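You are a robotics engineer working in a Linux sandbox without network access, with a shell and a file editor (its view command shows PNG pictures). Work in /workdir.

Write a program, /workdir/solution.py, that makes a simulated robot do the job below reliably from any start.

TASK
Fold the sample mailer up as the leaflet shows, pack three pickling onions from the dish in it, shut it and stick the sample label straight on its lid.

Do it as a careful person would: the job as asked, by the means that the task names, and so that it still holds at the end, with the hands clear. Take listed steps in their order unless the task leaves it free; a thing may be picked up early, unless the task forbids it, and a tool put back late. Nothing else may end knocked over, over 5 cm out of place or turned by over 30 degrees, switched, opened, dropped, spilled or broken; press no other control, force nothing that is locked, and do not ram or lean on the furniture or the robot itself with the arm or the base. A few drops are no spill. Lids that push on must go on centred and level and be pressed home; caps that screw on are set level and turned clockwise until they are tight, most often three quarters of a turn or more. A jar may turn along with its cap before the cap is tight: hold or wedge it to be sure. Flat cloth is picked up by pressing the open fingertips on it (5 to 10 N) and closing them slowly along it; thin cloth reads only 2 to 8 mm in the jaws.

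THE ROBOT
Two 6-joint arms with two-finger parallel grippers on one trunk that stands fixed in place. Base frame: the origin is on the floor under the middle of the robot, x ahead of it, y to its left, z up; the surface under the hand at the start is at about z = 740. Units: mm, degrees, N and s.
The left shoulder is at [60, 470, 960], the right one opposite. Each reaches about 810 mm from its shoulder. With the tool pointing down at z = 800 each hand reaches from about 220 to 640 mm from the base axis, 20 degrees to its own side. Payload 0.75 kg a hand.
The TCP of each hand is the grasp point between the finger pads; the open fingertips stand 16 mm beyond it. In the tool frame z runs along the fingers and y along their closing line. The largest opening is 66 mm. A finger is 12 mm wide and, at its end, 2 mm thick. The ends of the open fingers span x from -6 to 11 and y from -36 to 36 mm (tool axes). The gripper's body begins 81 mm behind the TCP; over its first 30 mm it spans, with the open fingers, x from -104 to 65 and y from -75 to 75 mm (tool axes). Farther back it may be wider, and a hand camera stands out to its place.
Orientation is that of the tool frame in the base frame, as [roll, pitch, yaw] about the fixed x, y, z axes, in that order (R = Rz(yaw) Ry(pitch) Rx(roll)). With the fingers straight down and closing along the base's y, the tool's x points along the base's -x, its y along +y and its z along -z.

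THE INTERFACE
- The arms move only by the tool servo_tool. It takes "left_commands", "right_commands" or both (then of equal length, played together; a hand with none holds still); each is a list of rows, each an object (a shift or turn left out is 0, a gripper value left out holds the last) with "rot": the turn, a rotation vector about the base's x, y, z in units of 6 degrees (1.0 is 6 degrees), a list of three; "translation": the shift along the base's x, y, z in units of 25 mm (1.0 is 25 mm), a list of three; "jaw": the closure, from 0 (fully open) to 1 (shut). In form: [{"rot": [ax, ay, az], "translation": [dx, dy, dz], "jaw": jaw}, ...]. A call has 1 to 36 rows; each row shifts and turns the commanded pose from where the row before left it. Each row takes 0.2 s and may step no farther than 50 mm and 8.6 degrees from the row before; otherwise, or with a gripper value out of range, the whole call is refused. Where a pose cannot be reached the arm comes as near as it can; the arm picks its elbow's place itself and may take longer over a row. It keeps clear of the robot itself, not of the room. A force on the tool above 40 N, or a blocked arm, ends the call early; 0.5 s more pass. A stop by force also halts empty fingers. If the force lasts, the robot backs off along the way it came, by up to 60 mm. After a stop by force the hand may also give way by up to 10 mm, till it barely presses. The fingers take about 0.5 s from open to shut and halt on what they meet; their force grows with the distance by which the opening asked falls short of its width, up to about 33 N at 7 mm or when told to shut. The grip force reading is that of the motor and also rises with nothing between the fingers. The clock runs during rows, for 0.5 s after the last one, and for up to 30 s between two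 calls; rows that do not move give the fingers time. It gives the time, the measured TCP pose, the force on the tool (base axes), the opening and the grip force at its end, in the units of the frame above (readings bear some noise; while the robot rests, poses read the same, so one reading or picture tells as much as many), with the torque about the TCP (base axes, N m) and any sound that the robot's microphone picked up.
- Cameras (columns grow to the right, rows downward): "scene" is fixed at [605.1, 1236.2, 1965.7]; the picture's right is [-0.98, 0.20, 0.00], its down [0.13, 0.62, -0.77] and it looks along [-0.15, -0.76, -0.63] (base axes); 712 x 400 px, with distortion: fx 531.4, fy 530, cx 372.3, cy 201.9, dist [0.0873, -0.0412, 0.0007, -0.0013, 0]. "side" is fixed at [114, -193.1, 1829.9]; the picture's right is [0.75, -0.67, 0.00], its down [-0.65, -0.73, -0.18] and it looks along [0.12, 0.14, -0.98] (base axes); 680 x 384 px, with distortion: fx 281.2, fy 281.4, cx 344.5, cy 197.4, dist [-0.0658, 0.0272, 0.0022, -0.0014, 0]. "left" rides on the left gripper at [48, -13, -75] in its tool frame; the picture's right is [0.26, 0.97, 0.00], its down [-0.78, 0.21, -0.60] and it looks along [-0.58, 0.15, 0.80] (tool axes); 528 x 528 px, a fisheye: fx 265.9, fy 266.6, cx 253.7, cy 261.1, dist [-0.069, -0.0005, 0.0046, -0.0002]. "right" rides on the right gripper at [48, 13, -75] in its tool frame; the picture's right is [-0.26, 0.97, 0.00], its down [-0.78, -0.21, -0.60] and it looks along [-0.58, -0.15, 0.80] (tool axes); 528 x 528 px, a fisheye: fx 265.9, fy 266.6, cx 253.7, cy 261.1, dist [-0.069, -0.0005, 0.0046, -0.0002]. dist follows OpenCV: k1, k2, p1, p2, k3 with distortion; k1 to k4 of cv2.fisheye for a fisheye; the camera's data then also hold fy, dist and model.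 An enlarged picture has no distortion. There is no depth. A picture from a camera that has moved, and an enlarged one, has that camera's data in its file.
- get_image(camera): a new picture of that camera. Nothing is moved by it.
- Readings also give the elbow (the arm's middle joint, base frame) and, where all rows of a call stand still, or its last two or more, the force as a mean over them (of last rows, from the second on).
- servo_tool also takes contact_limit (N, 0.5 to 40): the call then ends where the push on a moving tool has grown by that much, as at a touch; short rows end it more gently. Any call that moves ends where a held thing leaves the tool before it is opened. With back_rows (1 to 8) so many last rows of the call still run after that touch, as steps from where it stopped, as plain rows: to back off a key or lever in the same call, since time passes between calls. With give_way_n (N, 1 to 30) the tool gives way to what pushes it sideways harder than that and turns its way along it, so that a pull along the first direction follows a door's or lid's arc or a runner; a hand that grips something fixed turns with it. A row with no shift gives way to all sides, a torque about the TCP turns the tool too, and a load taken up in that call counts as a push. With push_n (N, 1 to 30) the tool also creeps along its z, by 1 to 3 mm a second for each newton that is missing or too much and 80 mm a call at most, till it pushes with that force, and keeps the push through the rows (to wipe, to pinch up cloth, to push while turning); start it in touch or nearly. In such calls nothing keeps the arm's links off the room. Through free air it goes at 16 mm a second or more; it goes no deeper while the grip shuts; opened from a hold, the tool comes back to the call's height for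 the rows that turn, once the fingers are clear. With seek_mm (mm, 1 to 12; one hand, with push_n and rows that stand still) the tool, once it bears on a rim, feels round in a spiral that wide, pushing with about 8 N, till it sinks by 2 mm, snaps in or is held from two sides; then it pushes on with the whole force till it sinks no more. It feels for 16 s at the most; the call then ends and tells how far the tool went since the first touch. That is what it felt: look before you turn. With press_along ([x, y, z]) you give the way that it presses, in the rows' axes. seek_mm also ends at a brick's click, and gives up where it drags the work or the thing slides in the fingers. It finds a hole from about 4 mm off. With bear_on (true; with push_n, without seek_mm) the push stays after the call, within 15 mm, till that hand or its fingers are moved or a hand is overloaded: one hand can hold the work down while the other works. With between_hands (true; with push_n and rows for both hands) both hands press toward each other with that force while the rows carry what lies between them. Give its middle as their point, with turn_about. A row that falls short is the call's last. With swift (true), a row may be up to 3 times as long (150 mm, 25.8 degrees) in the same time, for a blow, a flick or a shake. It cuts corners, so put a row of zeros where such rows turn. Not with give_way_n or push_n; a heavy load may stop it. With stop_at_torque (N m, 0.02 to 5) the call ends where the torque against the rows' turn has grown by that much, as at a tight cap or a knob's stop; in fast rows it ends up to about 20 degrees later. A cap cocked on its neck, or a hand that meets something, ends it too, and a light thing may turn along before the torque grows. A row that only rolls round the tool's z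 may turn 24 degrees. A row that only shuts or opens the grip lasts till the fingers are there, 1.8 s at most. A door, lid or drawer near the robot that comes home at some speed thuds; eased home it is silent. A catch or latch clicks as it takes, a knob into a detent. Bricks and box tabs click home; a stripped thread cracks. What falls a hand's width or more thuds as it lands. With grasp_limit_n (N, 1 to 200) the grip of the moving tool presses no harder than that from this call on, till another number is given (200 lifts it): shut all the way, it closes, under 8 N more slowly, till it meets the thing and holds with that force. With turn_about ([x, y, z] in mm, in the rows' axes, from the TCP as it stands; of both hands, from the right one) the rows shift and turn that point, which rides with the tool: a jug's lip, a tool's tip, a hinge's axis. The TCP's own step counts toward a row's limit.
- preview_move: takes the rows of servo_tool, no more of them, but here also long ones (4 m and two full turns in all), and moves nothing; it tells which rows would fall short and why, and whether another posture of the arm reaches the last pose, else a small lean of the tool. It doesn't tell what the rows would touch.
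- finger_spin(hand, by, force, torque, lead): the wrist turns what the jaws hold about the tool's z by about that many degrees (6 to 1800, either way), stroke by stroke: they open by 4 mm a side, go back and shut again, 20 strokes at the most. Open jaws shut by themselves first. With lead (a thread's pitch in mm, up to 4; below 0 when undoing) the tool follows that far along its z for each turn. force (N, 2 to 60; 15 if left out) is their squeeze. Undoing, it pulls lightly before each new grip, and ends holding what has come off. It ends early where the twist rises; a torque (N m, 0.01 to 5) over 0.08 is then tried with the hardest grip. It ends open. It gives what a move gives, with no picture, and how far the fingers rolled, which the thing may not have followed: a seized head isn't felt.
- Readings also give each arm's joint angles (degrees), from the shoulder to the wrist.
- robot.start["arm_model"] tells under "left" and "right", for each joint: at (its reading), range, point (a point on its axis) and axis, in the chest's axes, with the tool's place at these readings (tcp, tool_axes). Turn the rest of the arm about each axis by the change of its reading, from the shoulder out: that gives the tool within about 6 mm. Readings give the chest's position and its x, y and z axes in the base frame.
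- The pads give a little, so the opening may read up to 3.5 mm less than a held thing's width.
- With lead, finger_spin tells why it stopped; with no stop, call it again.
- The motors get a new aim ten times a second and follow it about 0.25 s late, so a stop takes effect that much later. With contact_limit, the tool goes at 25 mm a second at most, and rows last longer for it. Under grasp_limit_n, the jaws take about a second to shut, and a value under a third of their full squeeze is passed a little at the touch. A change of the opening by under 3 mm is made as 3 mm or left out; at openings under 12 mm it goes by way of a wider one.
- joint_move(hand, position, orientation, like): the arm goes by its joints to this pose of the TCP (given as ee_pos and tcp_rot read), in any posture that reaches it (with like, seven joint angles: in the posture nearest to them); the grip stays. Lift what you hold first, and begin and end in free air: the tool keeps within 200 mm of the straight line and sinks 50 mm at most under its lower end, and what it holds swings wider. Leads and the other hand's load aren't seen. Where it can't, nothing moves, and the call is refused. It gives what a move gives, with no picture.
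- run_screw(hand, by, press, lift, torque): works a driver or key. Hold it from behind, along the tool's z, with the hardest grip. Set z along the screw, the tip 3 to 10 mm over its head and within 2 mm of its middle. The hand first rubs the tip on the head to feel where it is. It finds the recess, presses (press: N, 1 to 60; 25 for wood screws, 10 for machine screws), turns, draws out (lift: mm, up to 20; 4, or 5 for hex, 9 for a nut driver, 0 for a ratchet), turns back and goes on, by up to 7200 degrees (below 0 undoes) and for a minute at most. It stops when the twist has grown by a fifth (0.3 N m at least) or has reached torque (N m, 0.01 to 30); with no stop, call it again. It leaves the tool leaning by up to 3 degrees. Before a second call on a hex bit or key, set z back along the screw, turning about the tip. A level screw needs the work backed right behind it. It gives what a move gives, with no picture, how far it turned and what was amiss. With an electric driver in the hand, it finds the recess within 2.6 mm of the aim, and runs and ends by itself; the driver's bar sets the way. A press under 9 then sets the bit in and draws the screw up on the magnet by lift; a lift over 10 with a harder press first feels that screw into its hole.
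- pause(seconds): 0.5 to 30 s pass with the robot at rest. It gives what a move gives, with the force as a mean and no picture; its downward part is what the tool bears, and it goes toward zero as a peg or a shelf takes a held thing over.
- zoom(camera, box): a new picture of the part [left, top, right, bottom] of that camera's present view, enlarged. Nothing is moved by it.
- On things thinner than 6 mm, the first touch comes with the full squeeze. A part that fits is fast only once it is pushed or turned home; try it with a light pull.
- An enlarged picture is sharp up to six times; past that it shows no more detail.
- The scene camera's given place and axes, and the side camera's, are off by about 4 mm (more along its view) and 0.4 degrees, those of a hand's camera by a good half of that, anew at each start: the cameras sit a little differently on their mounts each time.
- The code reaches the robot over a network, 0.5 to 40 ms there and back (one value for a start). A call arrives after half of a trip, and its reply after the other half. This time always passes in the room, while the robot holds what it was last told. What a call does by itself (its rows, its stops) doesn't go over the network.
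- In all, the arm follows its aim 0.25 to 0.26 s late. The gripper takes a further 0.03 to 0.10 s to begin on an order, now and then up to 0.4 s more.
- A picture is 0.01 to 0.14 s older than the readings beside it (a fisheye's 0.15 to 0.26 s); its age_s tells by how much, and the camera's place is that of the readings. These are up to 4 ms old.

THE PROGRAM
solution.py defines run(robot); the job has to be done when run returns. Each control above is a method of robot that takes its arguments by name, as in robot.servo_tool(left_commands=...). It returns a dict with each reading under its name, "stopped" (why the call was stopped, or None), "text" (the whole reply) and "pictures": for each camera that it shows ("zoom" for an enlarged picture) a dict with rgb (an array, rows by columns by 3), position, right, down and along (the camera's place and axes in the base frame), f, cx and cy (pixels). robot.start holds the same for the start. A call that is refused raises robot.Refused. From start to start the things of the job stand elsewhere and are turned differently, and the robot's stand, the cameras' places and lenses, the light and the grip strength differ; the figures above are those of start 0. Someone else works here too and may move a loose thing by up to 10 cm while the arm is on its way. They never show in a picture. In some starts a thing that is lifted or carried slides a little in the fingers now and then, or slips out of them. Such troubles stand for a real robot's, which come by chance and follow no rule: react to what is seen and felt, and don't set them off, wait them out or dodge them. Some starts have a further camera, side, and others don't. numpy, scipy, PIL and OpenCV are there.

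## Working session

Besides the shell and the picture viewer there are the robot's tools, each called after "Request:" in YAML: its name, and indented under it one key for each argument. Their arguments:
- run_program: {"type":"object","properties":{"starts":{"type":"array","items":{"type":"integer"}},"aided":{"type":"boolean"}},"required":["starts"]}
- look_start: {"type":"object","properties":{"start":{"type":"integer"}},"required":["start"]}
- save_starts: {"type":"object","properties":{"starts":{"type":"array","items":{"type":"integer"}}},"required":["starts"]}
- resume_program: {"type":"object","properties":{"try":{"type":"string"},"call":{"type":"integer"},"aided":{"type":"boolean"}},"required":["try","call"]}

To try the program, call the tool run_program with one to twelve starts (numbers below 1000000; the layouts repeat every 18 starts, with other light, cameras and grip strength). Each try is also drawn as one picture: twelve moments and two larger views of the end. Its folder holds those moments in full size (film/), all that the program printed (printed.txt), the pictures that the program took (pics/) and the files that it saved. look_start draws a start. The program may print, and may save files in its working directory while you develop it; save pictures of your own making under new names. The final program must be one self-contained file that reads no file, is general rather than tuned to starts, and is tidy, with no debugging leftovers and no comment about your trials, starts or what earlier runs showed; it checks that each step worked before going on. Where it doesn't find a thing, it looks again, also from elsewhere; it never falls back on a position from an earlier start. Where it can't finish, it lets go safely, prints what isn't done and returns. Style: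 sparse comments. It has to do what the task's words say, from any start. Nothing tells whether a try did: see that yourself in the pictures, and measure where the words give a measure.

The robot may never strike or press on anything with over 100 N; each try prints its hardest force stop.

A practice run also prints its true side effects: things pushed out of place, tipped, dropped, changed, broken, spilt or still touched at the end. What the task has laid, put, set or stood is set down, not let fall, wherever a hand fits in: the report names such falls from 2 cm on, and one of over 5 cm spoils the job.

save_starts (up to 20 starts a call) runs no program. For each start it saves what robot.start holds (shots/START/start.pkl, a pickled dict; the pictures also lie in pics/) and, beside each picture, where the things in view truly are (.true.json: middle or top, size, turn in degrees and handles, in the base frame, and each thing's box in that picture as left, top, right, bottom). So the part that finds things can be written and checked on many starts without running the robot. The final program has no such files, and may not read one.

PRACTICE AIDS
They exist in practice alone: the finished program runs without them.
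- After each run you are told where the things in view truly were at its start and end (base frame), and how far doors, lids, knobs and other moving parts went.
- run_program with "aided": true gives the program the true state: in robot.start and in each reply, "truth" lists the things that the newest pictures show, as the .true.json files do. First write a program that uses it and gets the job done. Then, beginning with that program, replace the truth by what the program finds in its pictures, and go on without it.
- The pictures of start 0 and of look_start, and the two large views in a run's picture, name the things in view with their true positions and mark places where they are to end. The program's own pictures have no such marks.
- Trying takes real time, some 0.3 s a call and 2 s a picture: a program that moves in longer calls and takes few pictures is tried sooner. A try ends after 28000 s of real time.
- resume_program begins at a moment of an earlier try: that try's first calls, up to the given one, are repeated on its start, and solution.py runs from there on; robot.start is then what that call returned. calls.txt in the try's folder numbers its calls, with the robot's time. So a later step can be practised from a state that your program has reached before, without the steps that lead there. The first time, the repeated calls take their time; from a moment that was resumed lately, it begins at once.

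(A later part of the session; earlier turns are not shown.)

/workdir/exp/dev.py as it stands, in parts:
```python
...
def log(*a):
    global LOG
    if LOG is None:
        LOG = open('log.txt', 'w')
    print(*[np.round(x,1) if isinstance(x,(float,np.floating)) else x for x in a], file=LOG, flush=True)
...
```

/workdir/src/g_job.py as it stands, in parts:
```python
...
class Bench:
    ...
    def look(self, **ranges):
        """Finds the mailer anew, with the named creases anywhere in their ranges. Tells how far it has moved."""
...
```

```bash
cd /workdir && awk '/side_wallL/{f=1} f' runs/123_start117/log.txt | grep -v "touch\|^saved" | cut -c1-200 | head -75
```

```text
== 7 side_wallL
bring sideL [380.  -60.3 -90. ] [8.  9.7 4. ]
look37 confirm [381 -39 -90] err [2.7 0.2 0.1] sup 461 frontearR=94/88
look38 bring [380 -61 -90] err [1.4 0.4 0.6] sup 718 frontearR=94/87
bring sideL [380.  -60.3 -90. ] [8.  9.7 4. ]
look39 confirm [381 -60 -90] err [2.3 0.5 0.6] sup 415 frontearR=94/87
    edge err [-5.1  0.6  0. ] w 66.0 g 1.5 [379, -60, 741, -91, 0] 
    seat err [-2.7  0.4  0.3] w 60.7 g 2.7 [380, -60, 741, -91, 0] 
    top 53 True err [-7.9  1.6 -3.9] w 53.8 g 3.2 [380, -61, 741, -91, 0] innerL=14 topL=14
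    top err [-5.9  0.9 -4.4] w 33.6 g 1.4 [380, -61, 741, -91, 0] innerL=14 topL=48 outerL=10
look40 loosen [383 -61 -91] err [2.5 0.1 0.3] sup 258 frontearR=94/87 topL=-1/19~6 innerL=47/2~6
swept o77 t33 i7 at [380, -61, -91] r:rail-frontearR 12
look41 loosen [383 -59 -91] err [2.9 1.6 0.2] sup 208 front=64/66~1 back=80/80~0 frontearR=94/87 outerL=9/nan~6 topL=0/21 innerL=56/3~6
nudged 88 f86 b80 at [380, -61, -91] 
nudged 88 f78 b88 at [380, -61, -91] l:cam-innerL 0 r:cam-lid 9
look42 right_up [383 -61 -91] err [2.6 0.3 0.1] sup 195 front=76/78~6 back=88/88~0 frontearR=94/87 topL=0/21 innerL=56/3
nudged 92 f90 b88 at [380, -61, -91] r:cam-lid 9
look43 right_up [383 -61 -91] err [3.  0.3 0.2] sup 204 front=76/78~2 back=88/88~0 frontearR=94/87 outerL=9/34 topL=0/21
nudged 96 f92 b88 at [380, -61, -91] r:cam-lid 10 hands 38
look44 right_up [383 -61 -91] err [2.9 0.3 0.2] sup 199 front=76/78~2 back=88/88~0 frontearR=94/87 outerL=9/34 topL=0/21
out o35 t21 i3 f78 b88 at [380, -61, -91] r:cam-lid 10
up o90 t30 i3 f78 b88 at [380, -61, -91] r:cam-lid 10
   brk [-2.1  3.4 -0.9] o91 t40 i3 f78 b88 at [380, -61, -91] r:cam-lid 10
   brk [-3.2  4.4  0.8] o91 t54 i3 f78 b87 at [380, -61, -91] r:cam-lid 10
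   brk [-1.4  3.   5.1] o94 t56 i3 f78 b85 at [380, -62, -91] 
   brk [-1.2  2.2  8.1] o94 t70 i6 f78 b85 at [380, -62, -91] 
   brk [ 7.6 -4.3  1.5] o89 t64 i8 f78 b85 at [380, -62, -91] 
   brk [ 7.1 -4.   1.1] o90 t69 i15 f78 b85 at [380, -62, -91] 
   brk [ 5.5 -5.4  4.7] o90 t72 i14 f78 b85 at [380, -62, -91] 
   brk [ 7.5 -6.2  6.5] o92 t73 i22 f79 b85 at [380, -62, -91] 
   brk [ 8.2 -7.1  8.7] o92 t69 i39 f79 b84 at [380, -62, -91] 
break o92 t69 i39 f79 b84 at [380, -62, -91] 
wide o88 t60 i86 f78 b84 at [380, -62, -91] hands 29
pinch 22 o90 t56 i111 f79 b84 at [380, -62, -91] hands 31
pinch 8.6 g18 o90 t58 i122 f79 b84 at [379, -61, -90] hands 28
drag 8.6 [-1.3  4.1 15.5] [-2.4 -6.5 -6.7] o90 t58 i121 f80 b84 at [379, -61, -90] hands 28
drag 8.6 [-5.7  6.9 24.4] [-2.  -6.2 -3. ] o90 t59 i120 f80 b84 at [379, -61, -90] hands 27
drag 8.6 [-7.6 13.5 27.4] [-1.9 -5.8 -1. ] o90 t60 i120 f81 b84 at [379, -61, -90] hands 28
eased 27 o90 t56 i111 f81 b84 at [379, -61, -90] hands 29
wide o88 t52 i94 f81 b84 at [379, -61, -90] hands 29
pinch 20 o90 t57 i112 f81 b84 at [379, -62, -91] hands 31
pinch 8.6 g18 o90 t60 i120 f81 b84 at [379, -62, -91] hands 26
drag 8.6 [ 1.3  1.1 19.1] [-2.  -0.3 -3.5] o90 t60 i119 f81 b84 at [379, -62, -91] hands 26
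drag 8.6 [-2.6  3.3 25.3] [-1.8 -0.2  0.3] o90 t61 i119 f81 b84 at [379, -62, -91] hands 26
drag 8.9 [-5.4 10.7 26.1] [-1.8 -0.1  2.2] o90 t62 i118 f81 b84 at [379, -62, -91] hands 26
drag 8.9 [-6.4 11.1 27.1] [-1.6  0.5  2. ] o90 t63 i117 f81 b84 at [379, -62, -91] l:cam-front 12 hands 27
eased 26 o90 t57 i111 f82 b84 at [379, -62, -91] hands 31
wide o88 t52 i93 f81 b84 at [379, -62, -91] hands 29
pinch 21 o90 t55 i112 f81 b84 at [380, -62, -91] hands 31
pinch 8.6 g19 o90 t60 i120 f81 b84 at [380, -62, -91] hands 26
drag 8.6 [ 0.7  0.3 19.5] [-1.3 -1.8 -2.8] o90 t60 i119 f81 b84 at [380, -62, -91] hands 26
drag 8.6 [-2.8  3.2 26.6] [-1.6 -1.7  0.5] o90 t61 i118 f81 b84 at [380, -62, -91] hands 27
drag 8.9 [-5.7 10.1 26.9] [-1.4 -1.4  3.3] o90 t62 i118 f81 b84 at [380, -62, -91] hands 27
eased 26 o90 t57 i111 f81 b84 at [380, -62, -91] hands 30
off o52 t39 i71 f78 b84 at [380, -62, -91] 
look45 attempt [380 -64 -91] err [2.2 0.5 0.3] sup 537 front=92/nan~5 back=84/nan~0 frontearR=94/87 outerL=52/51~1 topL=67/39~6 innerL=75/71~6 frontearL=96/86
== 8 side_wallL
bring sideL [380.  -60.3 -90. ] [8.  9.7 4. ]
look46 confirm [381 -63 -91] err [3.  0.7 0.3] sup 260 front=92/78 frontearR=94/87 frontearL=96/86
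nudged 88 f78 b90 at [380, -62, -91] r:cam-lid 6
look47 right_up [383 -61 -91] err [2.7 1.3 0.1] sup 222 front=75/78~2 back=88/88~0 frontearR=94/87 topL=66/39
nudged 88 f84 b88 at [380, -62, -91] r:cam-lid 9
look48 right_up [383 -61 -91] err [3.3 0.9 0.1] sup 207 front=76/78~2 back=88/88~0 frontearR=94/87 topL=66/39 frontearL=96/86
nudged 92 f90 b88 at [380, -62, -91] r:cam-lid 10 hands 40
look49 right_up [383 -61 -91] err [3.5 0.9 0.2] sup 207 front=76/78~2 back=88/88~0 frontearR=94/87 topL=66/39 frontearL=96/87
wide o89 t50 i97 f78 b88 at [380, -62, -91] r:cam-lid 10 hands 33
pinch 23 o90 t51 i114 f78 b88 at [380, -62, -91] r:cam-lid 11 hands 32
pinch 9.6 g17 o90 t55 i123 f79 b88 at [379, -61, -90] r:cam-lid 11 hands 28
drag 8.6 [-2.1  0.4 16.5] [-2.4 -4.9 -7.4] o90 t58 i122 f79 b88 at [379, -61, -90] r:cam-lid 11 hands 28
drag 8.6 [-3.   0.9 22. ] [-2.3 -4.8 -3.6] o90 t58 i121 f80 b88 at [379, -61, -90] r:cam-lid 11 hands 29
drag 8.6 [-4.8  4.3 25.9] [-2.2 -4.5 -0.1] o90 t59 i121 f80 b88 at [379, -61, -90] r:cam-lid 11 hands 29
drag 8.6 [-8.4 10.8 27. ] [-2.3 -4.2  1.6] o90 t59 i120 f81 b88 at [379, -61, -90] r:cam-lid 11 hands 29
eased 26 o90 t54 i114 f81 b88 at [379, -61, -90] r:cam-lid 11 hands 32
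wide o88 t51 i96 f81 b88 at [379, -61, -90] r:cam-lid 11 hands 33
pinch 22 o90 t55 i113 f80 b88 at [379, -61, -90] r:cam-lid 11 hands 34
```

```bash
cd /workdir && for s in 110 111 113 114 120 125; do echo "### $s"; grep "^==\|TROUBLE\|^STOP" runs/123_start$s/log.txt | cut -c1-170 | awk '{printf "%s | ", $0} END{print ""}' | sed 's/== //g'; done
```

```text
### 110
1 raise_back | 2 raise_front | 3 raise_front | 4 square_back | 5 earsL | 6 earsR | 7 side_wallL | STOP stopped in row 6 (left hand): the held thing left the tool; the comman | 8 side_wallR | TROUBLE a side wall has not rolled over side_wall>roll>tuck_in | 9 side_wallR | STOP stopped in row 6 (right hand): the held thing left the tool; the comma | 10 pack_one | 11 pack_one | 12 pack_one | 13 fold_flaps | 14 lower_lid | 15 place_label | 16 press_label | 
### 111
1 raise_back | 2 raise_front | 3 square_back | 4 earsL | 5 earsR | 6 side_wallL | 7 side_wallR | 8 pack_one | 9 pack_one | 10 pack_one | 11 fold_flaps | TROUBLE a wing of the lid won't fold fold_flaps>crease_lid>fold_wing | 12 fold_flaps | 13 lower_lid | 14 place_label | 15 press_label | 
### 113
1 raise_back | 2 raise_front | 3 square_back | 4 square_back | 5 earsL | 6 earsR | 7 side_wallL | STOP stopped in row 6 (left hand): the held thing left the tool; the comman | STOP stopped in row 2 (right hand): the force on the tool passed its limit  | 8 side_wallR | 9 pack_one | 10 pack_one | 11 pack_one | 12 fold_flaps | TROUBLE a wing of the lid won't fold fold_flaps>crease_lid>fold_wing | 13 fold_flaps | 14 lower_lid | 15 place_label | 16 press_label | 
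### 114
1 raise_back | 2 raise_front | 3 square_back | 4 earsL | 5 earsR | 6 side_wallL | STOP stopped in row 6 (left hand): the held thing left the tool; the comman | 7 side_wallR | 8 pack_one | 9 pack_one | 10 pack_one | 11 fold_flaps | 12 lower_lid | 13 place_label | 14 press_label | 
### 120
1 raise_back | 2 raise_front | 3 raise_front | 4 square_back | 5 earsL | 6 earsR | 7 side_wallL | 8 side_wallR | 9 pack_one | 10 pack_one | 11 pack_one | 12 fold_flaps | 13 lower_lid | 14 place_label | STOP stopped in row 1 (right hand): the force on the tool passed its limit  | 15 press_label | 
### 125
1 raise_back | 2 raise_front | 3 square_back | 4 earsL | 5 earsR | 6 side_wallL | STOP stopped in row 6 (left hand): the held thing left the tool; the comman | 7 side_wallR | 8 pack_one | 9 pack_one | 10 pack_one | 11 fold_flaps | 12 fold_flaps | STOP stopped in row 2 (left hand): the held thing left the tool; the comman | STOP stopped in row 5 (left hand): the held thing left the tool; the comman | TROUBLE the right hand can't reach [ 347. -143.  874.] ([ 47.  12. 140. 171.  33.   4.]) fold_flaps>crease_lid>fold_wing>crease_flap>work>move>plan | 13 lower_lid | STOP stopped in row 1 (left hand): the held thing left the tool; the comman | STOP stopped in row 1 (left hand): the held thing left the tool; the comman | STOP stopped in row 2 (left hand): the held thing left the tool; the comman | STOP stopped in row 2 (left hand): the held thing left the tool; the comman | STOP stopped in row 2 (left hand): the held thing left the tool; the comman | 14 lower_lid | TROUBLE the lid is blocked lower_lid>shut | 15 place_label | 16 place_label | 17 place_label | 18 press_label | 
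```

```bash
cd /workdir && awk '/raise_front/{f=1} /earsL/{f=0} f' runs/123_start117/log.txt | grep -v "touch [lrp]\|^saved" | cut -c1-200 | head -75
```

```text
== 2 raise_front
bring front [380.  -46.7 -90. ] [ 8.  14.2  4. ]
look10 confirm [295 -24 -91] err [2.6 0.3 0.3] sup 387
STOP stopped in row 4 (left hand): the force on the tool passed its limit a
look11 bring [311 -28 -90] err [2.9 0.5 0.8] sup 732
bring front [380.  -46.7 -90. ] [ 8.  14.2  4. ]
look12 confirm [311 -28 -90] err [2.8 0.1 0.7] sup 425
look13 bring [386 -47 -90] err [1.7 0.1 0.1] sup 907
bring front [380.  -46.7 -90. ] [ 8.  14.2  4. ]
look14 confirm [387 -48 -90] err [ 3.  -0.8  0. ] sup 668
look15 rock [388 -48 -90] err [ 1.3 -0.8 -0. ] sup 635 back=37/53~0 tilt=15/16~0
under f0 b53 at [387, -47, -90] r:table 11
released f0 b53 at [386, -47, -90] r:table 11
pressed f8 b53 frontearR18 at [385, -48, -90] r:table 11
look16 lift_front [389 -48 -90] err [ 4.3  0.3 -0.3] sup 404 front=13/8~2 back=48/53~1 frontearR=21/18~8
   touch bear 150 147.5 17.1
   touch bear 153 149.9 20.5
   touch bear 156 152.2 23.2
   touch bear 159 154.1 25.6
bear 159 154.1 25.6
over f145 b52 frontearR-20 at [395, -43, -86] 
look17 attempt [393 -40 -86] err [2.9 0.1 0.7] sup 774 front=96/nan~6 back=50/nan~0 frontearR=-2/-5~3 frontearL=-9/-6~4
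== 3 square_back
bring front [380.  -46.7 -90. ] [ 8.  14.2  4. ]
look18 confirm [393 -40 -86] err [ 3.2 -0.3  0.6] sup 430
look19 bring [382 -43 -89] err [2.2 0.2 0. ] sup 789
bring front [380.  -46.7 -90. ] [ 8.  14.2  4. ]
look20 confirm [382 -43 -89] err [2.3 0.5 0. ] sup 610
   touch bear 150 141.0 17.2
   touch bear 153 143.5 18.7
   touch bear 156 145.1 19.8
   touch bear 159 146.6 22.7
   touch bear 162 148.4 23.6
   touch bear 165 150.1 24.3
   touch bear 168 151.3 27.0
   touch bear 171 153.4 27.8
bear 171 153.4 27.8
over w-10 backearR-45 l-1 b52 at [381, -44, -89] 
look21 attempt [382 -42 -89] err [1.6 0.4 0.1] sup 657 back=87/nan~0 backearR=-23/nan~2 wingR=-1/-2~1 backearL=-23/nan~1
```

```bash
cd /workdir && for s in 111 113 125; do echo "#### $s"; awk '/fold_flaps/{f=1} /lower_lid/{f=0} f' runs/123_start$s/log.txt | grep -v "touch\|^saved" | cut -c1-150 | sed 's/swept //; s/look[0-9]* //' | sed -n 12,62p; done
```

```text
#### 111
crease_lid [369 -31 -93] err [ 0.6 -4.2 -0.9] sup 515 tuck=5/5~2 topL=81/89 frontearL=83/90
[ 1.4 -3.3  3.1] [-0.7 -0.1  1.6] w1 w-1 t14 l2 at [373, -27, -95] 
[ 3.9 -6.1  3.6] [1.  2.4 2.4] w1 w-1 t19 l6 at [375, -29, -97] 
[  6.5 -10.    2.3] [3.7 8.4 8.2] w1 w-1 t20 l10 at [375, -30, -98] l:rail-wingL 10
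[ 4.5 -9.3  0.5] [1.1 4.7 7.1] w1 w-1 t55 l10 at [374, -28, -97] l:rail-wingL 11
[ 1.8 -6.3  0.7] [-0.7  3.2  7.2] w1 w-1 t106 l2 at [369, -28, -94] 
[-1.3 -2.6  0.9] [-4.6 -3.4  3.7] w1 w-1 t130 l0 at [372, -28, -91] 
squeezed 29.2 w1 w-1 t141 l1 b90 at [374, -29, -90] 
left w1 w-1 t78 l-0 b90 at [374, -28, -90] 
crease_lid [375 -32 -90] err [ 1.3 -3.9 -0.5] sup 531 tuck=77/78~1 topL=81/89 frontearL=83/90
[-0.8 -1.2  3.6] [ 0.5  0.8 -0.1] w1 w11 t78 l-1 at [372, -26, -93] 
[-0.8 -1.4  3.9] [1.5 1.8 0.1] w1 w17 t78 l-2 at [367, -22, -97] 
[-1.5 -0.5  4.1] [7.4 5.1 0.3] w1 w24 t78 l-2 at [367, -20, -98] 
[-2.4  0.1  4.2] [ 8.1  6.7 -0.5] w2 w48 t78 l-2 at [367, -19, -98] 
[-5.8  2.4  3.1] [17.7 16.1 -1.7] w2 w49 t78 l-1 at [368, -14, -99] 
[-10.7   7.1   3.3] [23.4 19.3 -1.3] w2 w27 t78 l-1 at [372, -9, -98] 
squeezed 0.0 w1 w35 t78 l-1 b90 at [389, -11, -90] 
left w1 w23 t78 l-0 b90 at [365, -26, -93] 
fold_wing [366 -32 -93] err [ 1.  -5.6 -0.4] sup 583 innerR=70/89 wingR=22/23~1 topL=80/89 frontearL=83/90
[-1.2 -1.5  4.5] [-0.7 -0.7 -0.4] w1 w30 t78 l-1 at [371, -24, -92] 
[-1.1 -1.4  4.6] [1.2 0.6 0.1] w1 w44 t78 l-1 at [369, -23, -94] 
[-2.3  0.1  4.7] [-2.6 -3.1  0.9] w1 w23 t78 l-1 at [372, -23, -92] 
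[-2.2 -0.   5.1] [-1.1 -2.1  0.3] w1 w23 t78 l-1 at [373, -23, -92] 
[-1.9 -1.9  4.9] [ 0.3 -1.7  1.2] w1 w23 t78 l-1 at [372, -24, -91] 
[-1.8 -1.9  4.9] [ 0.4 -1.   0.4] w1 w23 t78 l-1 at [372, -24, -91] 
squeezed 2.2 w1 w9 t78 l-1 b90 at [368, -25, -93] r:rail-wingR 11
left w1 w18 t78 l-1 b90 at [369, -25, -92] 
fold_wing [369 -31 -93] err [ 0.3 -6.4 -0.7] sup 542 wingR=17/18~1 topL=80/89
[-1.8 -1.5  4.8] [ 0.1 -0.9 -2. ] w1 w26 t78 l-1 at [372, -25, -92] 
[-1.5 -1.6  5.1] [ 1.5  0.3 -2.2] w1 w43 t78 l-2 at [371, -24, -93] 
[-2.9  0.1  5.3] [-1.1 -2.8 -2.2] w1 w24 t78 l-2 at [374, -23, -92] 
[-3.   0.2  5.5] [-0.1 -1.6 -2. ] w1 w24 t78 l-2 at [374, -24, -92] 
[-2.5 -1.6  4.7] [ 0.  -1.8 -1.8] w1 w24 t78 l-1 at [372, -24, -91] 
[-2.4 -1.6  4.7] [-0.8 -1.9 -1.5] w1 w24 t78 l-1 at [372, -24, -91] 
squeezed 2.2 w1 w9 t78 l-1 b90 at [370, -25, -92] r:rail-wingR 11
left w1 w18 t78 l-2 b90 at [370, -25, -92] 
fold_wing [371 -31 -92] err [ 0.7 -5.9 -0.3] sup 549 wingR=17/18~2 topL=80/89
TROUBLE a wing of the lid won't fold fold_flaps>crease_lid>fold_wing
withdraw [371 -29 -92] err [ 0.9 -4.3 -0.2] sup 745 lid=-2/-1~2 tuck=78/78~1 wingR=16/18~2 topL=80/89 frontearL=83/90 wingL=0/1~3
attempt [370 -29 -92] err [ 0.4 -3.9 -0.3] sup 700 lid=-3/nan~2 tuck=82/nan~1 innerR=70/89 wingR=17/18~2 topL=79/89 frontearL=83/90 wingL=1/1~2
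== 12 fold_flaps
bring box [372. -34. -90.] [8. 8. 4.]
confirm [371 -29 -92] err [ 0.9 -3.9 -0.2] sup 755 topL=79/89 frontearL=82/90
[0.9 3.6 0. ] [-0.2 -2.3 -0.2] w1 w26 t78 l-1 at [373, -26, -92] l:rail-wingL 12
[ 1.   3.4 -0.1] [ 1.  -0.9 -0.4] w1 w43 t78 l-1 at [371, -24, -94] l:rail-wingL 12
[0.8 3.2 0. ] [ 3.2  1.6 -0.7] w1 w54 t78 l-2 at [370, -24, -94] l:rail-wingL 12
[0.6 3.3 0.2] [ 2.9  1.9 -2.4] w1 w78 t78 l-2 at [370, -23, -94] 
[-0.2  2.7 -0.6] [ 3.   0.5 -1.1] w1 w108 t78 l-1 at [371, -24, -93] 
[-0.3  2.8 -0.6] [ 2.2 -1.5 -1. ] w1 w134 t78 l-2 at [371, -24, -93] 
squeezed 6.9 w1 w172 t78 l-2 b90 at [371, -25, -92] 
[-0.3 -0.3  1. ] [-0.6 -0.8 -0. ] w14 w172 t78 l-1 at [370, -26, -89] 
#### 113
crease_lid [375 -34 -88] err [-0.4  3.  -0.4] sup 377 tuck=76/77~1 topL=86/93 innerL=100/87
[ 1.   1.  -0.3] [-0.1  0.3  0.1] w-0 w12 t77 l-1 at [370, -34, -92] 
[ 2.3 -0.4 -0.4] [1.6 1.6 0. ] w-0 w20 t77 l-1 at [365, -32, -95] l:rail-wingL 12
[ 1.7  0.4 -0.4] [7.7 4.7 0.6] w1 w27 t77 l-1 at [364, -30, -96] 
[ 1.4  0.5 -0.4] [8.6 6.9 0.2] w1 w51 t77 l-2 at [364, -30, -96] 
[ 0.4  0.2 -0.4] [20.2 16.5 -0.7] w2 w42 t77 l-2 at [362, -27, -97] 
[-6.   7.3 -0.5] [25.6 20.6 -1.2] w2 w28 t77 l-1 at [368, -22, -96] 
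squeezed 0.0 w1 w28 t77 l-0 b90 at [372, -30, -93] 
left w1 w25 t77 l-1 b90 at [362, -38, -92] l:rail-wingL 8
fold_wing [363 -35 -92] err [0.6 2.6 0.4] sup 406 innerR=106/87 wingR=25/25~2 topL=86/93 innerL=100/87
[ 1.4  0.1 -0.5] [ 0.1 -0.1  0.2] w1 w31 t76 l-1 at [370, -35, -90] 
[ 0.9  1.  -0.7] [-1.6 -2.6 -0.1] w1 w24 t76 l-1 at [370, -34, -91] 
[ 0.9  1.1 -0.7] [-0.9 -2.1  1.1] w1 w24 t76 l-1 at [370, -34, -91] 
[ 0.9  1.1 -0.7] [-0.1 -1.7 -1. ] w1 w24 t76 l-1 at [371, -35, -90] 
[ 0.9  1.  -0.7] [ 0.5  0.2 -0.2] w1 w24 t76 l-1 at [371, -35, -90] 
[ 0.9  0.8 -0.7] [ 1.  -0.6  0.3] w1 w24 t76 l-1 at [371, -35, -90] 
squeezed 2.3 w1 w8 t76 l-1 b90 at [366, -36, -92] 
left w1 w18 t76 l-1 b90 at [367, -36, -92] 
fold_wing [367 -33 -92] err [-0.1  2.8  0.5] sup 426 wingR=18/18~2 topL=86/93 innerL=100/87
[ 0.7  0.5 -0.7] [-0.5 -1.3 -0.5] w1 w30 t76 l-1 at [371, -35, -90] 
[ 0.7  0.8 -0.4] [ 2.5 -0.4  0.3] w1 w45 t76 l-1 at [369, -33, -92] 
[ 0.   2.5 -0.6] [-0.7 -2.1 -0.3] w1 w24 t76 l-1 at [373, -34, -90] 
[ 0.   2.3 -0.7] [ 3.2  1.2 -0.6] w1 w25 t76 l-1 at [373, -34, -90] 
[-0.1  1.6 -0.6] [ 1.2 -0.2 -0.5] w1 w25 t76 l-1 at [373, -34, -90] 
[-0.1  1.4 -0.6] [ 0.8 -0.3  0.5] w1 w25 t76 l-1 at [373, -34, -90] 
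squeezed 2.3 w1 w10 t76 l-0 b90 at [367, -36, -91] 
left w1 w18 t76 l-0 b90 at [367, -36, -91] 
fold_wing [368 -33 -91] err [ 1.   3.1 -0.2] sup 427 wingR=17/18~1 topL=86/93 innerL=100/87
TROUBLE a wing of the lid won't fold fold_flaps>crease_lid>fold_wing
withdraw [368 -33 -91] err [ 0.8  2.6 -0.1] sup 521 lid=-1/-0~2 tuck=77/76~1 wingR=17/18~2 topL=86/93 innerL=100/87 wingL=1/1~3
attempt [368 -33 -91] err [ 1.5  3.2 -0.2] sup 604 lid=-1/nan~2 tuck=77/nan~2 innerR=106/87 wingR=16/18~2 topL=86/93 innerL=100/87 wingL=1/1~2
== 13 fold_flaps
bring box [372. -34. -90.] [8. 8. 4.]
confirm [369 -33 -91] err [ 1.7  3.  -0.1] sup 569 topL=86/93 innerL=100/87
[0.  1.  0.8] [ 0.2 -0.   1.3] w1 w23 t76 l-0 at [368, -36, -91] 
[0.  0.8 0.8] [1.6 1.1 1.5] w1 w41 t76 l-0 at [367, -35, -92] 
[0.  0.8 0.8] [4.  2.6 0.7] w1 w55 t76 l-0 at [366, -34, -92] 
[0.  1.1 0.6] [3.2 2.2 0.1] w1 w79 t76 l-0 at [366, -34, -92] 
[0.  1.1 0.7] [1.3 1.1 0.4] w1 w112 t76 l-0 at [367, -35, -92] 
[-0.1  1.3  0.7] [ 3.   0.8 -0.8] w1 w136 t76 l-0 at [368, -35, -92] 
squeezed 6.8 w1 w172 t76 l0 b90 at [369, -36, -91] 
[-1.8  2.1 -0.7] [-0.3  0.7  1.7] w15 w172 t76 l-0 at [370, -37, -89] 
[-3.2  2.6 -0.9] [-1.2 -0.4  1.7] w20 w172 t76 l-1 at [364, -40, -84] 
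[-6.2  5.  -1.3] [0.5 1.2 1.9] w33 w172 t76 l-1 at [363, -44, -84] 
[-6.4  4.3 -1.3] [2.4 3.9 1.6] w63 w172 t76 l-2 at [366, -45, -84] 
[-2.2 -0.9 -1.1] [2.3 4.4 1.1] w107 w172 t76 l-1 at [373, -38, -91] 
[-1.9 -1.4 -1.5] [2.6 4.5 1.1] w128 w172 t76 l-1 at [375, -37, -92] 
squeezed 6.8 w172 w172 t76 l-0 b90 at [371, -34, -91] 
left w93 w172 t76 l-0 b90 at [372, -33, -92] 
left w93 w104 t76 l-0 b90 at [373, -32, -92] 
attempt [374 -30 -92] err [0.7 2.4 0.4] sup 651 lid=-1/nan~1 tuck=76/nan~3 innerR=106/87 wingR=102/104~7 topL=86/93 innerL=100/87 wingL=94/93~5
#### 125
crease_lid [375 -32 -88] err [0.4 0.1 0.5] sup 250 tuck=63/62~1 topR=83/92 topL=85/92 innerL=101/87
[-1.5  3.6  0.7] [ 1.2  2.  -0.5] w0 w12 t62 l-0 at [372, -30, -90] 
[-0.3  2.1  0.7] [ 3.4  3.5 -0.7] w0 w21 t62 l-0 at [367, -28, -93] l:rail-wingL 12
[-0.5  2.   0.7] [ 8.2  7.  -0.6] w0 w30 t62 l-0 at [366, -27, -94] l:rail-wingL 12
[-0.8  1.7  0.7] [10.1  9.2  1.3] w0 w54 t62 l-0 at [365, -27, -94] l:rail-wingL 12
[-3.4  5.2  0.6] [ 1.7  1.1 -2.1] w0 w112 t62 l-0 at [373, -28, -90] 
[-3.4  5.3  0.6] [ 2.6  2.3 -1.2] w0 w139 t62 l-0 at [374, -29, -90] 
squeezed 7.2 w0 w172 t62 l-0 b90 at [375, -30, -89] 
[-1.2  1.9  0.5] [-0.5  0.7 -0.3] w14 w172 t62 l-1 at [374, -33, -86] 
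[-3.5  5.4  0.9] [-1.6 -0.3 -0.4] w23 w172 t62 l-1 at [370, -35, -83] 
[-5.2  7.2  0.4] [-0.1  1.2 -0.4] w40 w172 t62 l-1 at [371, -37, -83] 
[-4.2  4.7 -1.9] [ 1.2  2.6 -0.4] w72 w172 t62 l-2 at [373, -37, -83] 
[-2.   1.4 -2.1] [2.1 4.3 0.2] w108 w172 t62 l-2 at [380, -32, -88] 
[-0.8 -0.3 -1.9] [ 2.2  4.3 -0.1] w130 w172 t62 l-1 at [380, -32, -89] 
squeezed 7.2 w172 w172 t62 l-1 b90 at [377, -29, -89] 
left w93 w172 t62 l-1 b90 at [377, -29, -90] 
left w93 w104 t62 l-1 b90 at [378, -28, -89] 
attempt [382 -29 -89] err [ 4.4 -0.8 -0.1] sup 452 lid=-0/nan~2 tuck=62/nan~2 topR=82/91 innerR=76/88 wingR=100/104~5 topL=85/92 innerL=101/87 
== 12 fold_flaps
bring box [372. -34. -90.] [8. 8. 4.]
confirm [384 -29 -89] err [ 5.6 -1.2 -0.1] sup 289 topR=82/91 topL=85/92 innerL=101/87
STOP stopped in row 2 (left hand): the held thing left the tool; the comman
bring [386 -28 -88] err [ 4.1 -0.5  0.1] sup 413 topR=82/91 topL=85/92 innerL=101/87
bring box [372. -34. -90.] [8. 8. 4.]
confirm [387 -29 -88] err [ 5.2 -0.5  0.1] sup 287 topR=82/91 topL=85/92 innerL=101/87
STOP stopped in row 5 (left hand): the held thing left the tool; the comman
bring [378 -32 -91] err [ 5.  -0.2  0. ] sup 385 topR=81/91 innerR=76/88 topL=85/92 innerL=101/87
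bring box [372. -34. -90.] [8. 8. 4.]
confirm [377 -33 -91] err [ 3.7 -0.7 -0. ] sup 477 topR=81/91 topL=85/92 innerL=101/87
[-5.5  5.9  0.2] [-6.5 -7.5  0.7] w128 w103 t62 l-1 at [368, 22, -125] 
[-5.4  6.1  0.4] [-5.5 -6.5  0.4] w128 w103 t62 l-1 at [369, 22, -125] 
[-5.1  7.   1. ] [-3.4 -5.1 -0.4] w128 w103 t62 l-1 at [370, 21, -125] 
[-2.9  4.2  0.6] [-1.8 -3.4 -1.1] w129 w103 t62 l-1 at [367, 21, -126] 
[-3.   3.8  0.3] [ 1.6  2.8 -0.3] w129 w103 t63 l-1 at [366, 22, -126] 
[-2.9  3.8  0.3] [ 0.3  0.4 -0.2] w129 w103 t63 l-1 at [366, 22, -126] 
squeezed 22.0 w129 w103 t63 l-1 b90 at [366, 22, -126] 
left w132 w103 t63 l-0 b90 at [363, 25, -129] 
crease_lid [ 364   24 -129] err [ 1.5 -0.5  0. ] sup 216 tuck=67/63~3 topR=81/91 topL=85/92 innerL=101/87 wingL=90/132
TROUBLE the right hand can't reach [ 347. -143.  874.] ([ 47.  12. 140. 171.  33.   4.]) fold_flaps>crease_lid>fold_wing>crease_flap>work>move>plan
withdraw [ 365   24 -129] err [ 1.9 -1.4 -0. ] sup 485 lid=-0/-0~1 tuck=63/63~2 topR=81/91 wingR=105/103~2 topL=85/92 innerL=101/87 wingL=94/93
attempt [ 365   25 -129] err [ 2.1 -0.5 -0. ] sup 443 lid=-0/-0~2 tuck=62/nan~3 topR=80/91 innerR=76/88 wingR=104/103~3 topL=85/92 wingL=111/na
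```

```bash
cd /workdir && python3 lkx.py runs/123_start117 17 front=78 && cat src/f_rig.py
```

```text
['scene', 'side', 'left', 'right'] {'at': (390.0, -40.0, 741.0, -87.0, 0), 'tilt': 0, 'frontearL': -6.5, 'innerL': 0.2, 'frontearR': -5.0, 'topL': 0.4, 'innerR': 0.0, 'topR': 1.0, 'outerL': 0.0, 'outerR': 0.0, 'backearL': 0.1}
[np.float64(242.0), np.float64(888.4), np.float64(581.6), np.float64(620.7)] [np.float64(239.9), np.float64(856.7), np.float64(568.1), np.float64(610.3)]
[np.float64(248.2), np.float64(856.7), np.float64(543.7), np.float64(585.9)] [np.float64(244.0), np.float64(828.0), np.float64(543.4), np.float64(585.1)]

class Rig:
    """Both arms and the cameras; poses given to it are true ones in the base frame."""

    def __init__(self, robot):
        self.robot = robot
        self.left, self.right = Hand("left", robot.start), Hand("right", robot.start)
        self.hands = (self.left, self.right)
        self.fixed = {n: View(p) for n, p in robot.start["pictures"].items() if n not in ("left", "right")}
        self.sources = {"left": self.left, "right": self.right, **{name: FixedCamera() for name in self.fixed}}
        self.reply, self.clicks = robot.start, 0

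    def take(self, reply):
        self.reply = reply
        heard(reply)
        self.clicks += str(reply.get("heard")).count("click")
        for hand in self.hands:
            hand.update(reply)
        return reply

    def wait(self, seconds=0.5):
        self.take(self.robot.pause(seconds=seconds))

    def shot(self, camera, box=None):
        if box is None:
            picture = seen(self.robot.get_image(camera=camera))["pictures"][camera]
        else:
            picture = seen(self.robot.zoom(camera=camera, box=[int(b) for b in box]))["pictures"]["zoom"]
        source = self.sources[camera]
        return Shot(picture, source, (0.8, 0.2) if source in self.hands else (0.3, 0.02))

    def close_ups(self, points, margin):
        """What each room camera shows of these points and that many mm around them."""
        shots = []
        for name, view in self.fixed.items():
            uv, size = view.project(points), view.rgb.shape[1::-1]
            pad = margin * view.f[0] / np.linalg.norm(points.mean(0) - view.T[:3, 3])
            low, high = np.clip([uv.min(0) - pad, uv.max(0) + pad], 0, size)
            if min(high - low) > 20:
                shots.append(self.shot(name, [*low, *high]))
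        return shots

    def plan(self, paths, speed, spin):
        """Joint angles, jaw values and pushes, row by row, for paths played in step."""
        rows = {hand: [] for hand in paths}
        q = {h: h.goal + h.errors[:6] for h in paths}
        here = {h: (h.aimed, h.jaw, h.push) for h in paths}
        for k in range(max(len(path) for path in paths.values())):
            goal = {}
            for hand, path in paths.items():
                step = path[min(k, len(path) - 1)]
                step = step if isinstance(step, tuple) else (step,)
                goal[hand] = [old if new is None else new for new, old in zip(step + (None, None), here[hand])]
            count = 1
            for hand in paths:
                d = difference(goal[hand][0], here[hand][0])
                count = max(count, np.linalg.norm(d[:3]) / speed, np.linalg.norm(d[3:]) / spin,
                            np.linalg.norm(goal[hand][2] - here[hand][2]) / 4)
            count = int(np.ceil(count - 1e-3))
            for hand in paths:
                (A, _, a), (B, jaw, b) = here[hand], goal[hand]
                for t in np.arange(1, count + 1) / count:
                    target = shifted(between(A, B, t), -hand.local)
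                    q[hand], miss = hand.solve(target, q[hand], hand.errors[:6])
                    if miss > 1.5:
                        raise OutOfReach(f"the {hand.name} hand can't reach {np.round(target[:3, 3])} ({np.round(q[hand])})")
                    rows[hand].append((q[hand] - hand.errors[:6], jaw, a + (b - a) * t))
            here = goal
        return rows

    def play(self, rows, **options):
        while count := min(36, len(next(iter(rows.values())))):
            commands = {hand.name + "_commands": [hand.step(*row) for row in path[:count]] for hand, path in rows.items()}
            stopped = self.take(self.robot.servo_tool(**commands, **options))["stopped"]
            if stopped:
                log("STOP", stopped[:70])
                rows = {h: rows.get(h) or [(h.goal, h.jaw, h.push)] * len(next(iter(rows.values()))) for h in self.hands}
                for hand in self.hands:
                    hand.restart()
                row = re.search(r"row (\d+).*held thing", stopped)
                if not row:
                    return stopped
                count = int(row[1]) - 1 if int(row[1]) > 1 else 0
            rows = {hand: path[count:] for hand, path in rows.items()}
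        return None

    def move(self, paths, speed=30, spin=7, **options):
        """paths: hand -> poses, or (pose, jaw, push) with None for no change. Tells why it was stopped, if it was."""
        holders = {h: h.push for h in self.hands if h not in paths and h.push.any()}
        stopped = self.play(self.plan(paths, speed, spin), **options)
        if stopped and holders:
            self.play(self.plan({h: [(h.aimed, None, 0.7 * push)] for h, push in holders.items()}, speed, spin))
        return stopped

    def swing(self, hand, postures, jaw):
        """Takes a hand through these joint angles, so that the wrist rolls the way it can."""
        rows = [(q, jaw, np.zeros(3)) for a, b in zip([hand.goal] + postures, postures)
                for q in np.linspace(a, b, hand.rows_between(a, b) + 1)[1:]]
        if stopped := self.play({hand: rows}):
            raise Failed(f"a hand met something on its way: {stopped}")

    def fly(self, paths, speed=30, spin=7, within=None):
        """A move through free air; with a tolerance, the hands are then trimmed to it."""
        rows = self.plan(paths, speed, spin)
        stopped = self.play({hand: path + path[-1:] for hand, path in rows.items()})
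        for attempt in range(5):
            if stopped:
                raise Failed(f"a hand met something on its way: {stopped}")
            for hand in rows:
                hand.learn_lag(0.2 if attempt == 0 else 1.0)
            rows = {h: [(h.goal, h.jaw, h.push)] * 2 for h in rows
                    if within and attempt < 4 and np.linalg.norm(difference(h.aimed, h.T)[:3]) > within}
            if not rows:
                return
            for hand in rows:
                off = hand.goal - hand.q
                hand.lean = np.where(np.abs(off) > 0.12, np.sign(off), hand.lean)
            stopped = self.play(rows)
```

View /workdir/v/a.png

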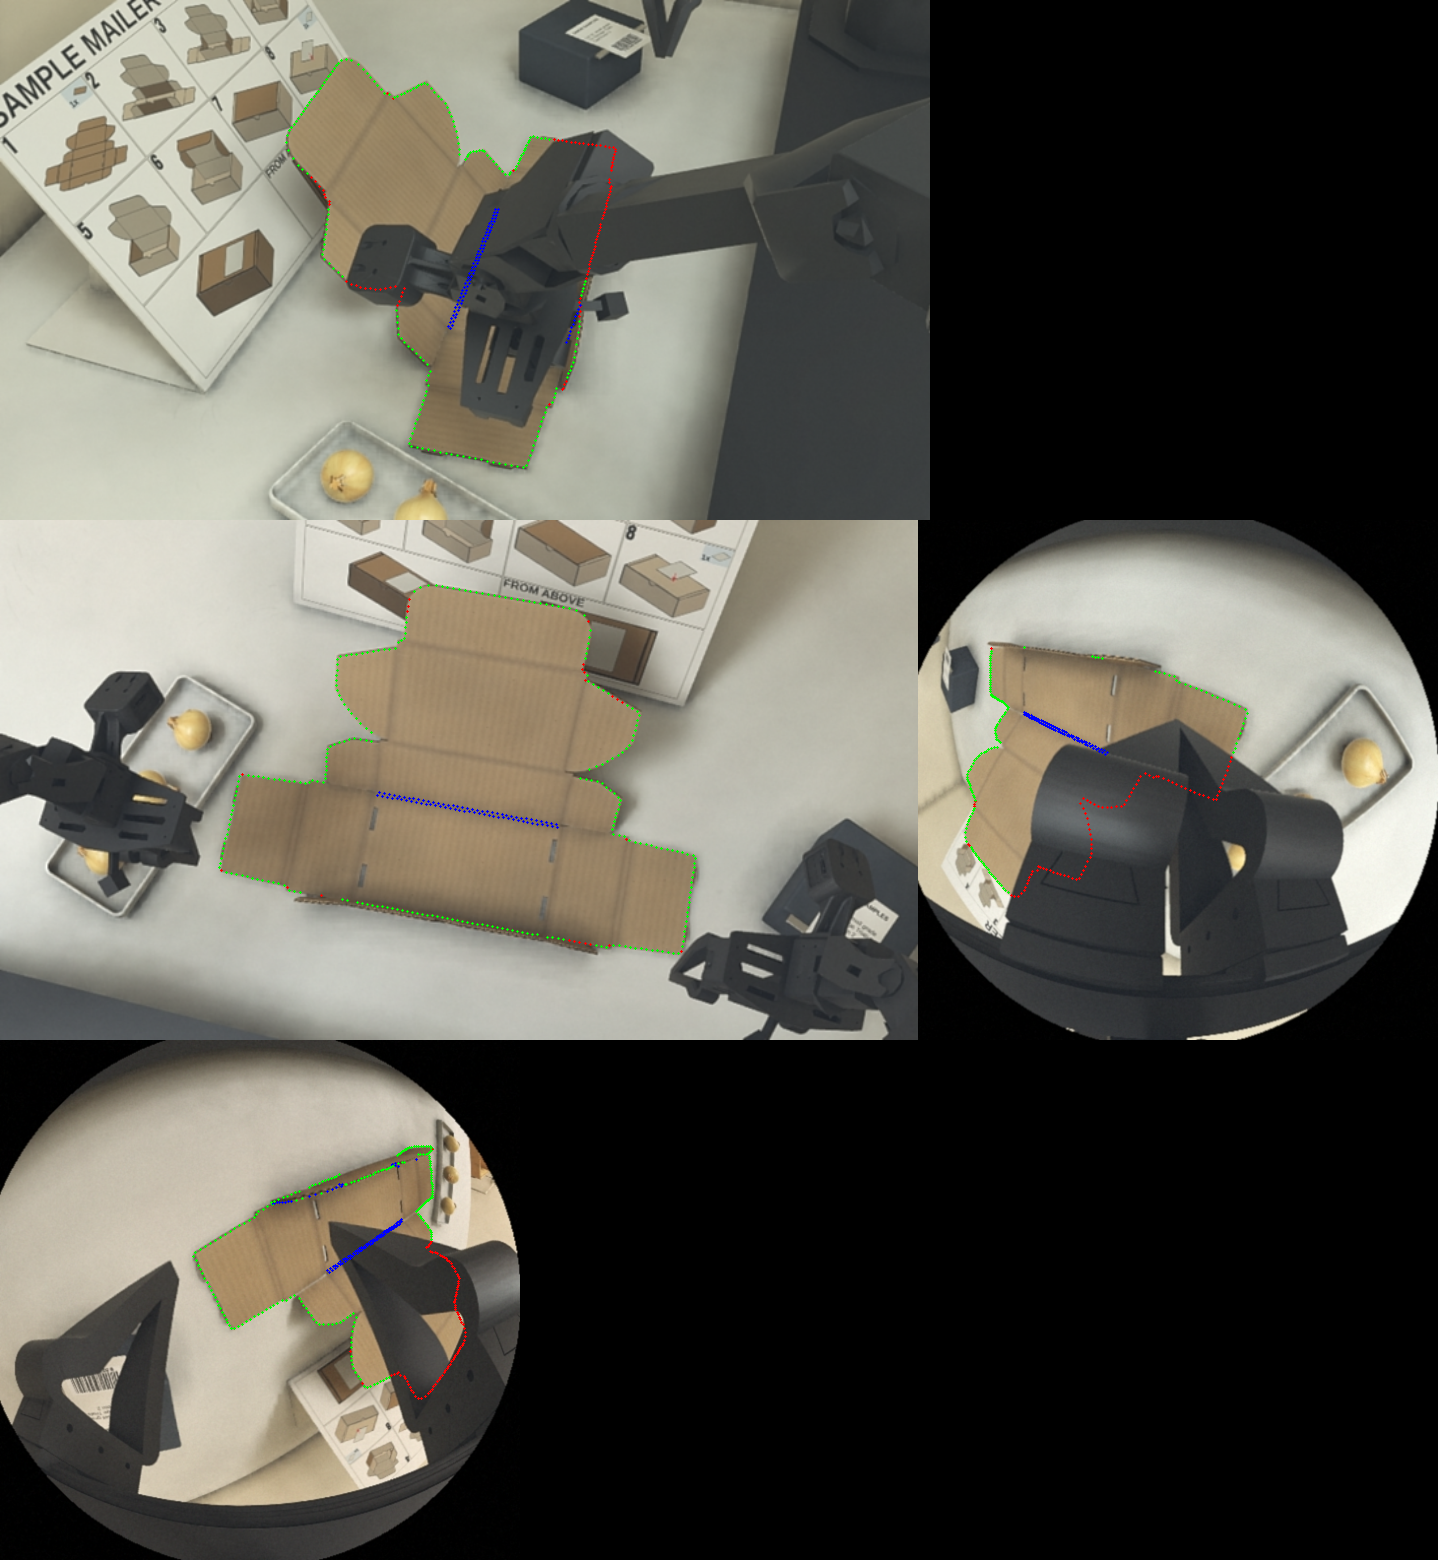

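```bash
cd /workdir && cat > lkerr.py <<'E'
import re,glob,sys,collections
st=collections.defaultdict(list)
for d in sorted(sum([glob.glob(f'runs/{r}_*') for r in sys.argv[1:]],[])):
    stage=''
    for l in open(d+'/log.txt'):
        if l.startswith('=='): stage=l.split()[2]
        if 'tilt=0/' in l and l.startswith('look') and float(l.split('tilt=0/')[1].split()[0])>8: break
        m=re.match(r'look(\d+) (\w+)',l)
        if m:
            for k,a,b in re.findall(r'(\w+)=(-?\d+)/(-?\d+)~',l):
                st[(stage.rstrip('LR') if m[2] in('attempt','withdraw') else '',m[2],k.rstrip('LR'))].append((abs(int(a)-int(b)),f'{d[-3:]}#{m[1]}:{a}/{b}'))
for k,v in sorted(st.items()):
    bad=[s for e,s in v if e>6]
    if k[2] not in('top','inner'): print(*k,len(v),'bad',len(bad),*bad[:7])
E
python3 lkerr.py 122 123; grep -n "def park" -A8 src_ctx9/g_job.py
```

```text
 crease_lid tuck 16 bad 1 114#66:16/6
 ear back 45 bad 0
 ear backear 45 bad 2 114#32:95/87 115#24:94/87
 ear front 56 bad 25 108#21:97/73 108#25:99/73 108#28:104/73 109#27:97/78 114#37:93/75 115#27:92/77 116#28:92/75
 ear frontear 56 bad 17 108#21:-0/92 108#25:-0/96 108#28:-1/99 115#23:-1/91 123#27:-1/86 111#25:-1/87 117#25:-0/89
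 fold_wing wing 9 bad 0
 lift_back back 24 bad 0
 lift_back wing 26 bad 0
 lift_front back 24 bad 1 112#14:46/53
 lift_front front 24 bad 9 109#16:16/8 112#14:16/8 113#14:15/8 123#14:16/8 110#14:16/8 111#14:18/9 119#14:16/8
 lift_front frontear 24 bad 1 125#14:0/17
 loosen back 35 bad 0
 loosen front 35 bad 0
 right_up back 36 bad 0
 right_up front 36 bad 1 115#35:90/83
 rock back 24 bad 24 108#13:38/53 109#15:37/51 111#13:37/52 112#13:37/53 113#13:37/52 114#17:35/52 115#13:37/52
 rock tilt 24 bad 0
ears attempt frontear 33 bad 12 117#27:-1/89 119#27:-0/90 119#30:-0/96 119#33:-0/99 121#29:-1/91 121#32:-0/96 121#35:-1/98
fold_flaps attempt lid 2 bad 0
fold_flaps attempt tuck 3 bad 0
fold_flaps attempt wing 33 bad 10 109#65:110/93 114#76:101/92 115#50:101/91 116#53:110/91 118#51:96/104 120#64:95/104 120#64:109/92
fold_flaps withdraw lid 4 bad 0
fold_flaps withdraw tuck 4 bad 0
fold_flaps withdraw wing 8 bad 0
lower_lid attempt lid 1 bad 0
lower_lid withdraw lid 4 bad 0
raise_back attempt backear 37 bad 0
raise_front attempt frontear 66 bad 3 108#15:-5/-16 108#15:-33/-19 115#15:-1/-16
side_wall attempt outer 52 bad 6 113#51:60/48 113#53:30/39 120#43:87/48 120#46:86/49 123#38:65/49 123#40:27/49
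side_wall withdraw back 11 bad 0
side_wall withdraw front 11 bad 1 112#44:96/89
side_wall withdraw outer 9 bad 3 113#50:64/48 120#39:63/50 123#37:65/49
square_back attempt wing 29 bad 0
67:    def park(self, *sides, height=100):
68-        """Takes hands to their own sides of the mailer, from where their cameras see it."""
69-        self.rise([self.hand(side) for side in sides], height)
70-        for side in sides:
71-            self.cross(self.hand(side), self.tool(side, vec(250, -25, 130), Z), self.hand(side).jaw)
72-
73-    def travel(self, goals, height=60, within=1.5):
74-        """Each hand rises, crosses over at that height or more, and comes down to its (pose, jaw)."""
75-        self.rise(goals, height)
```

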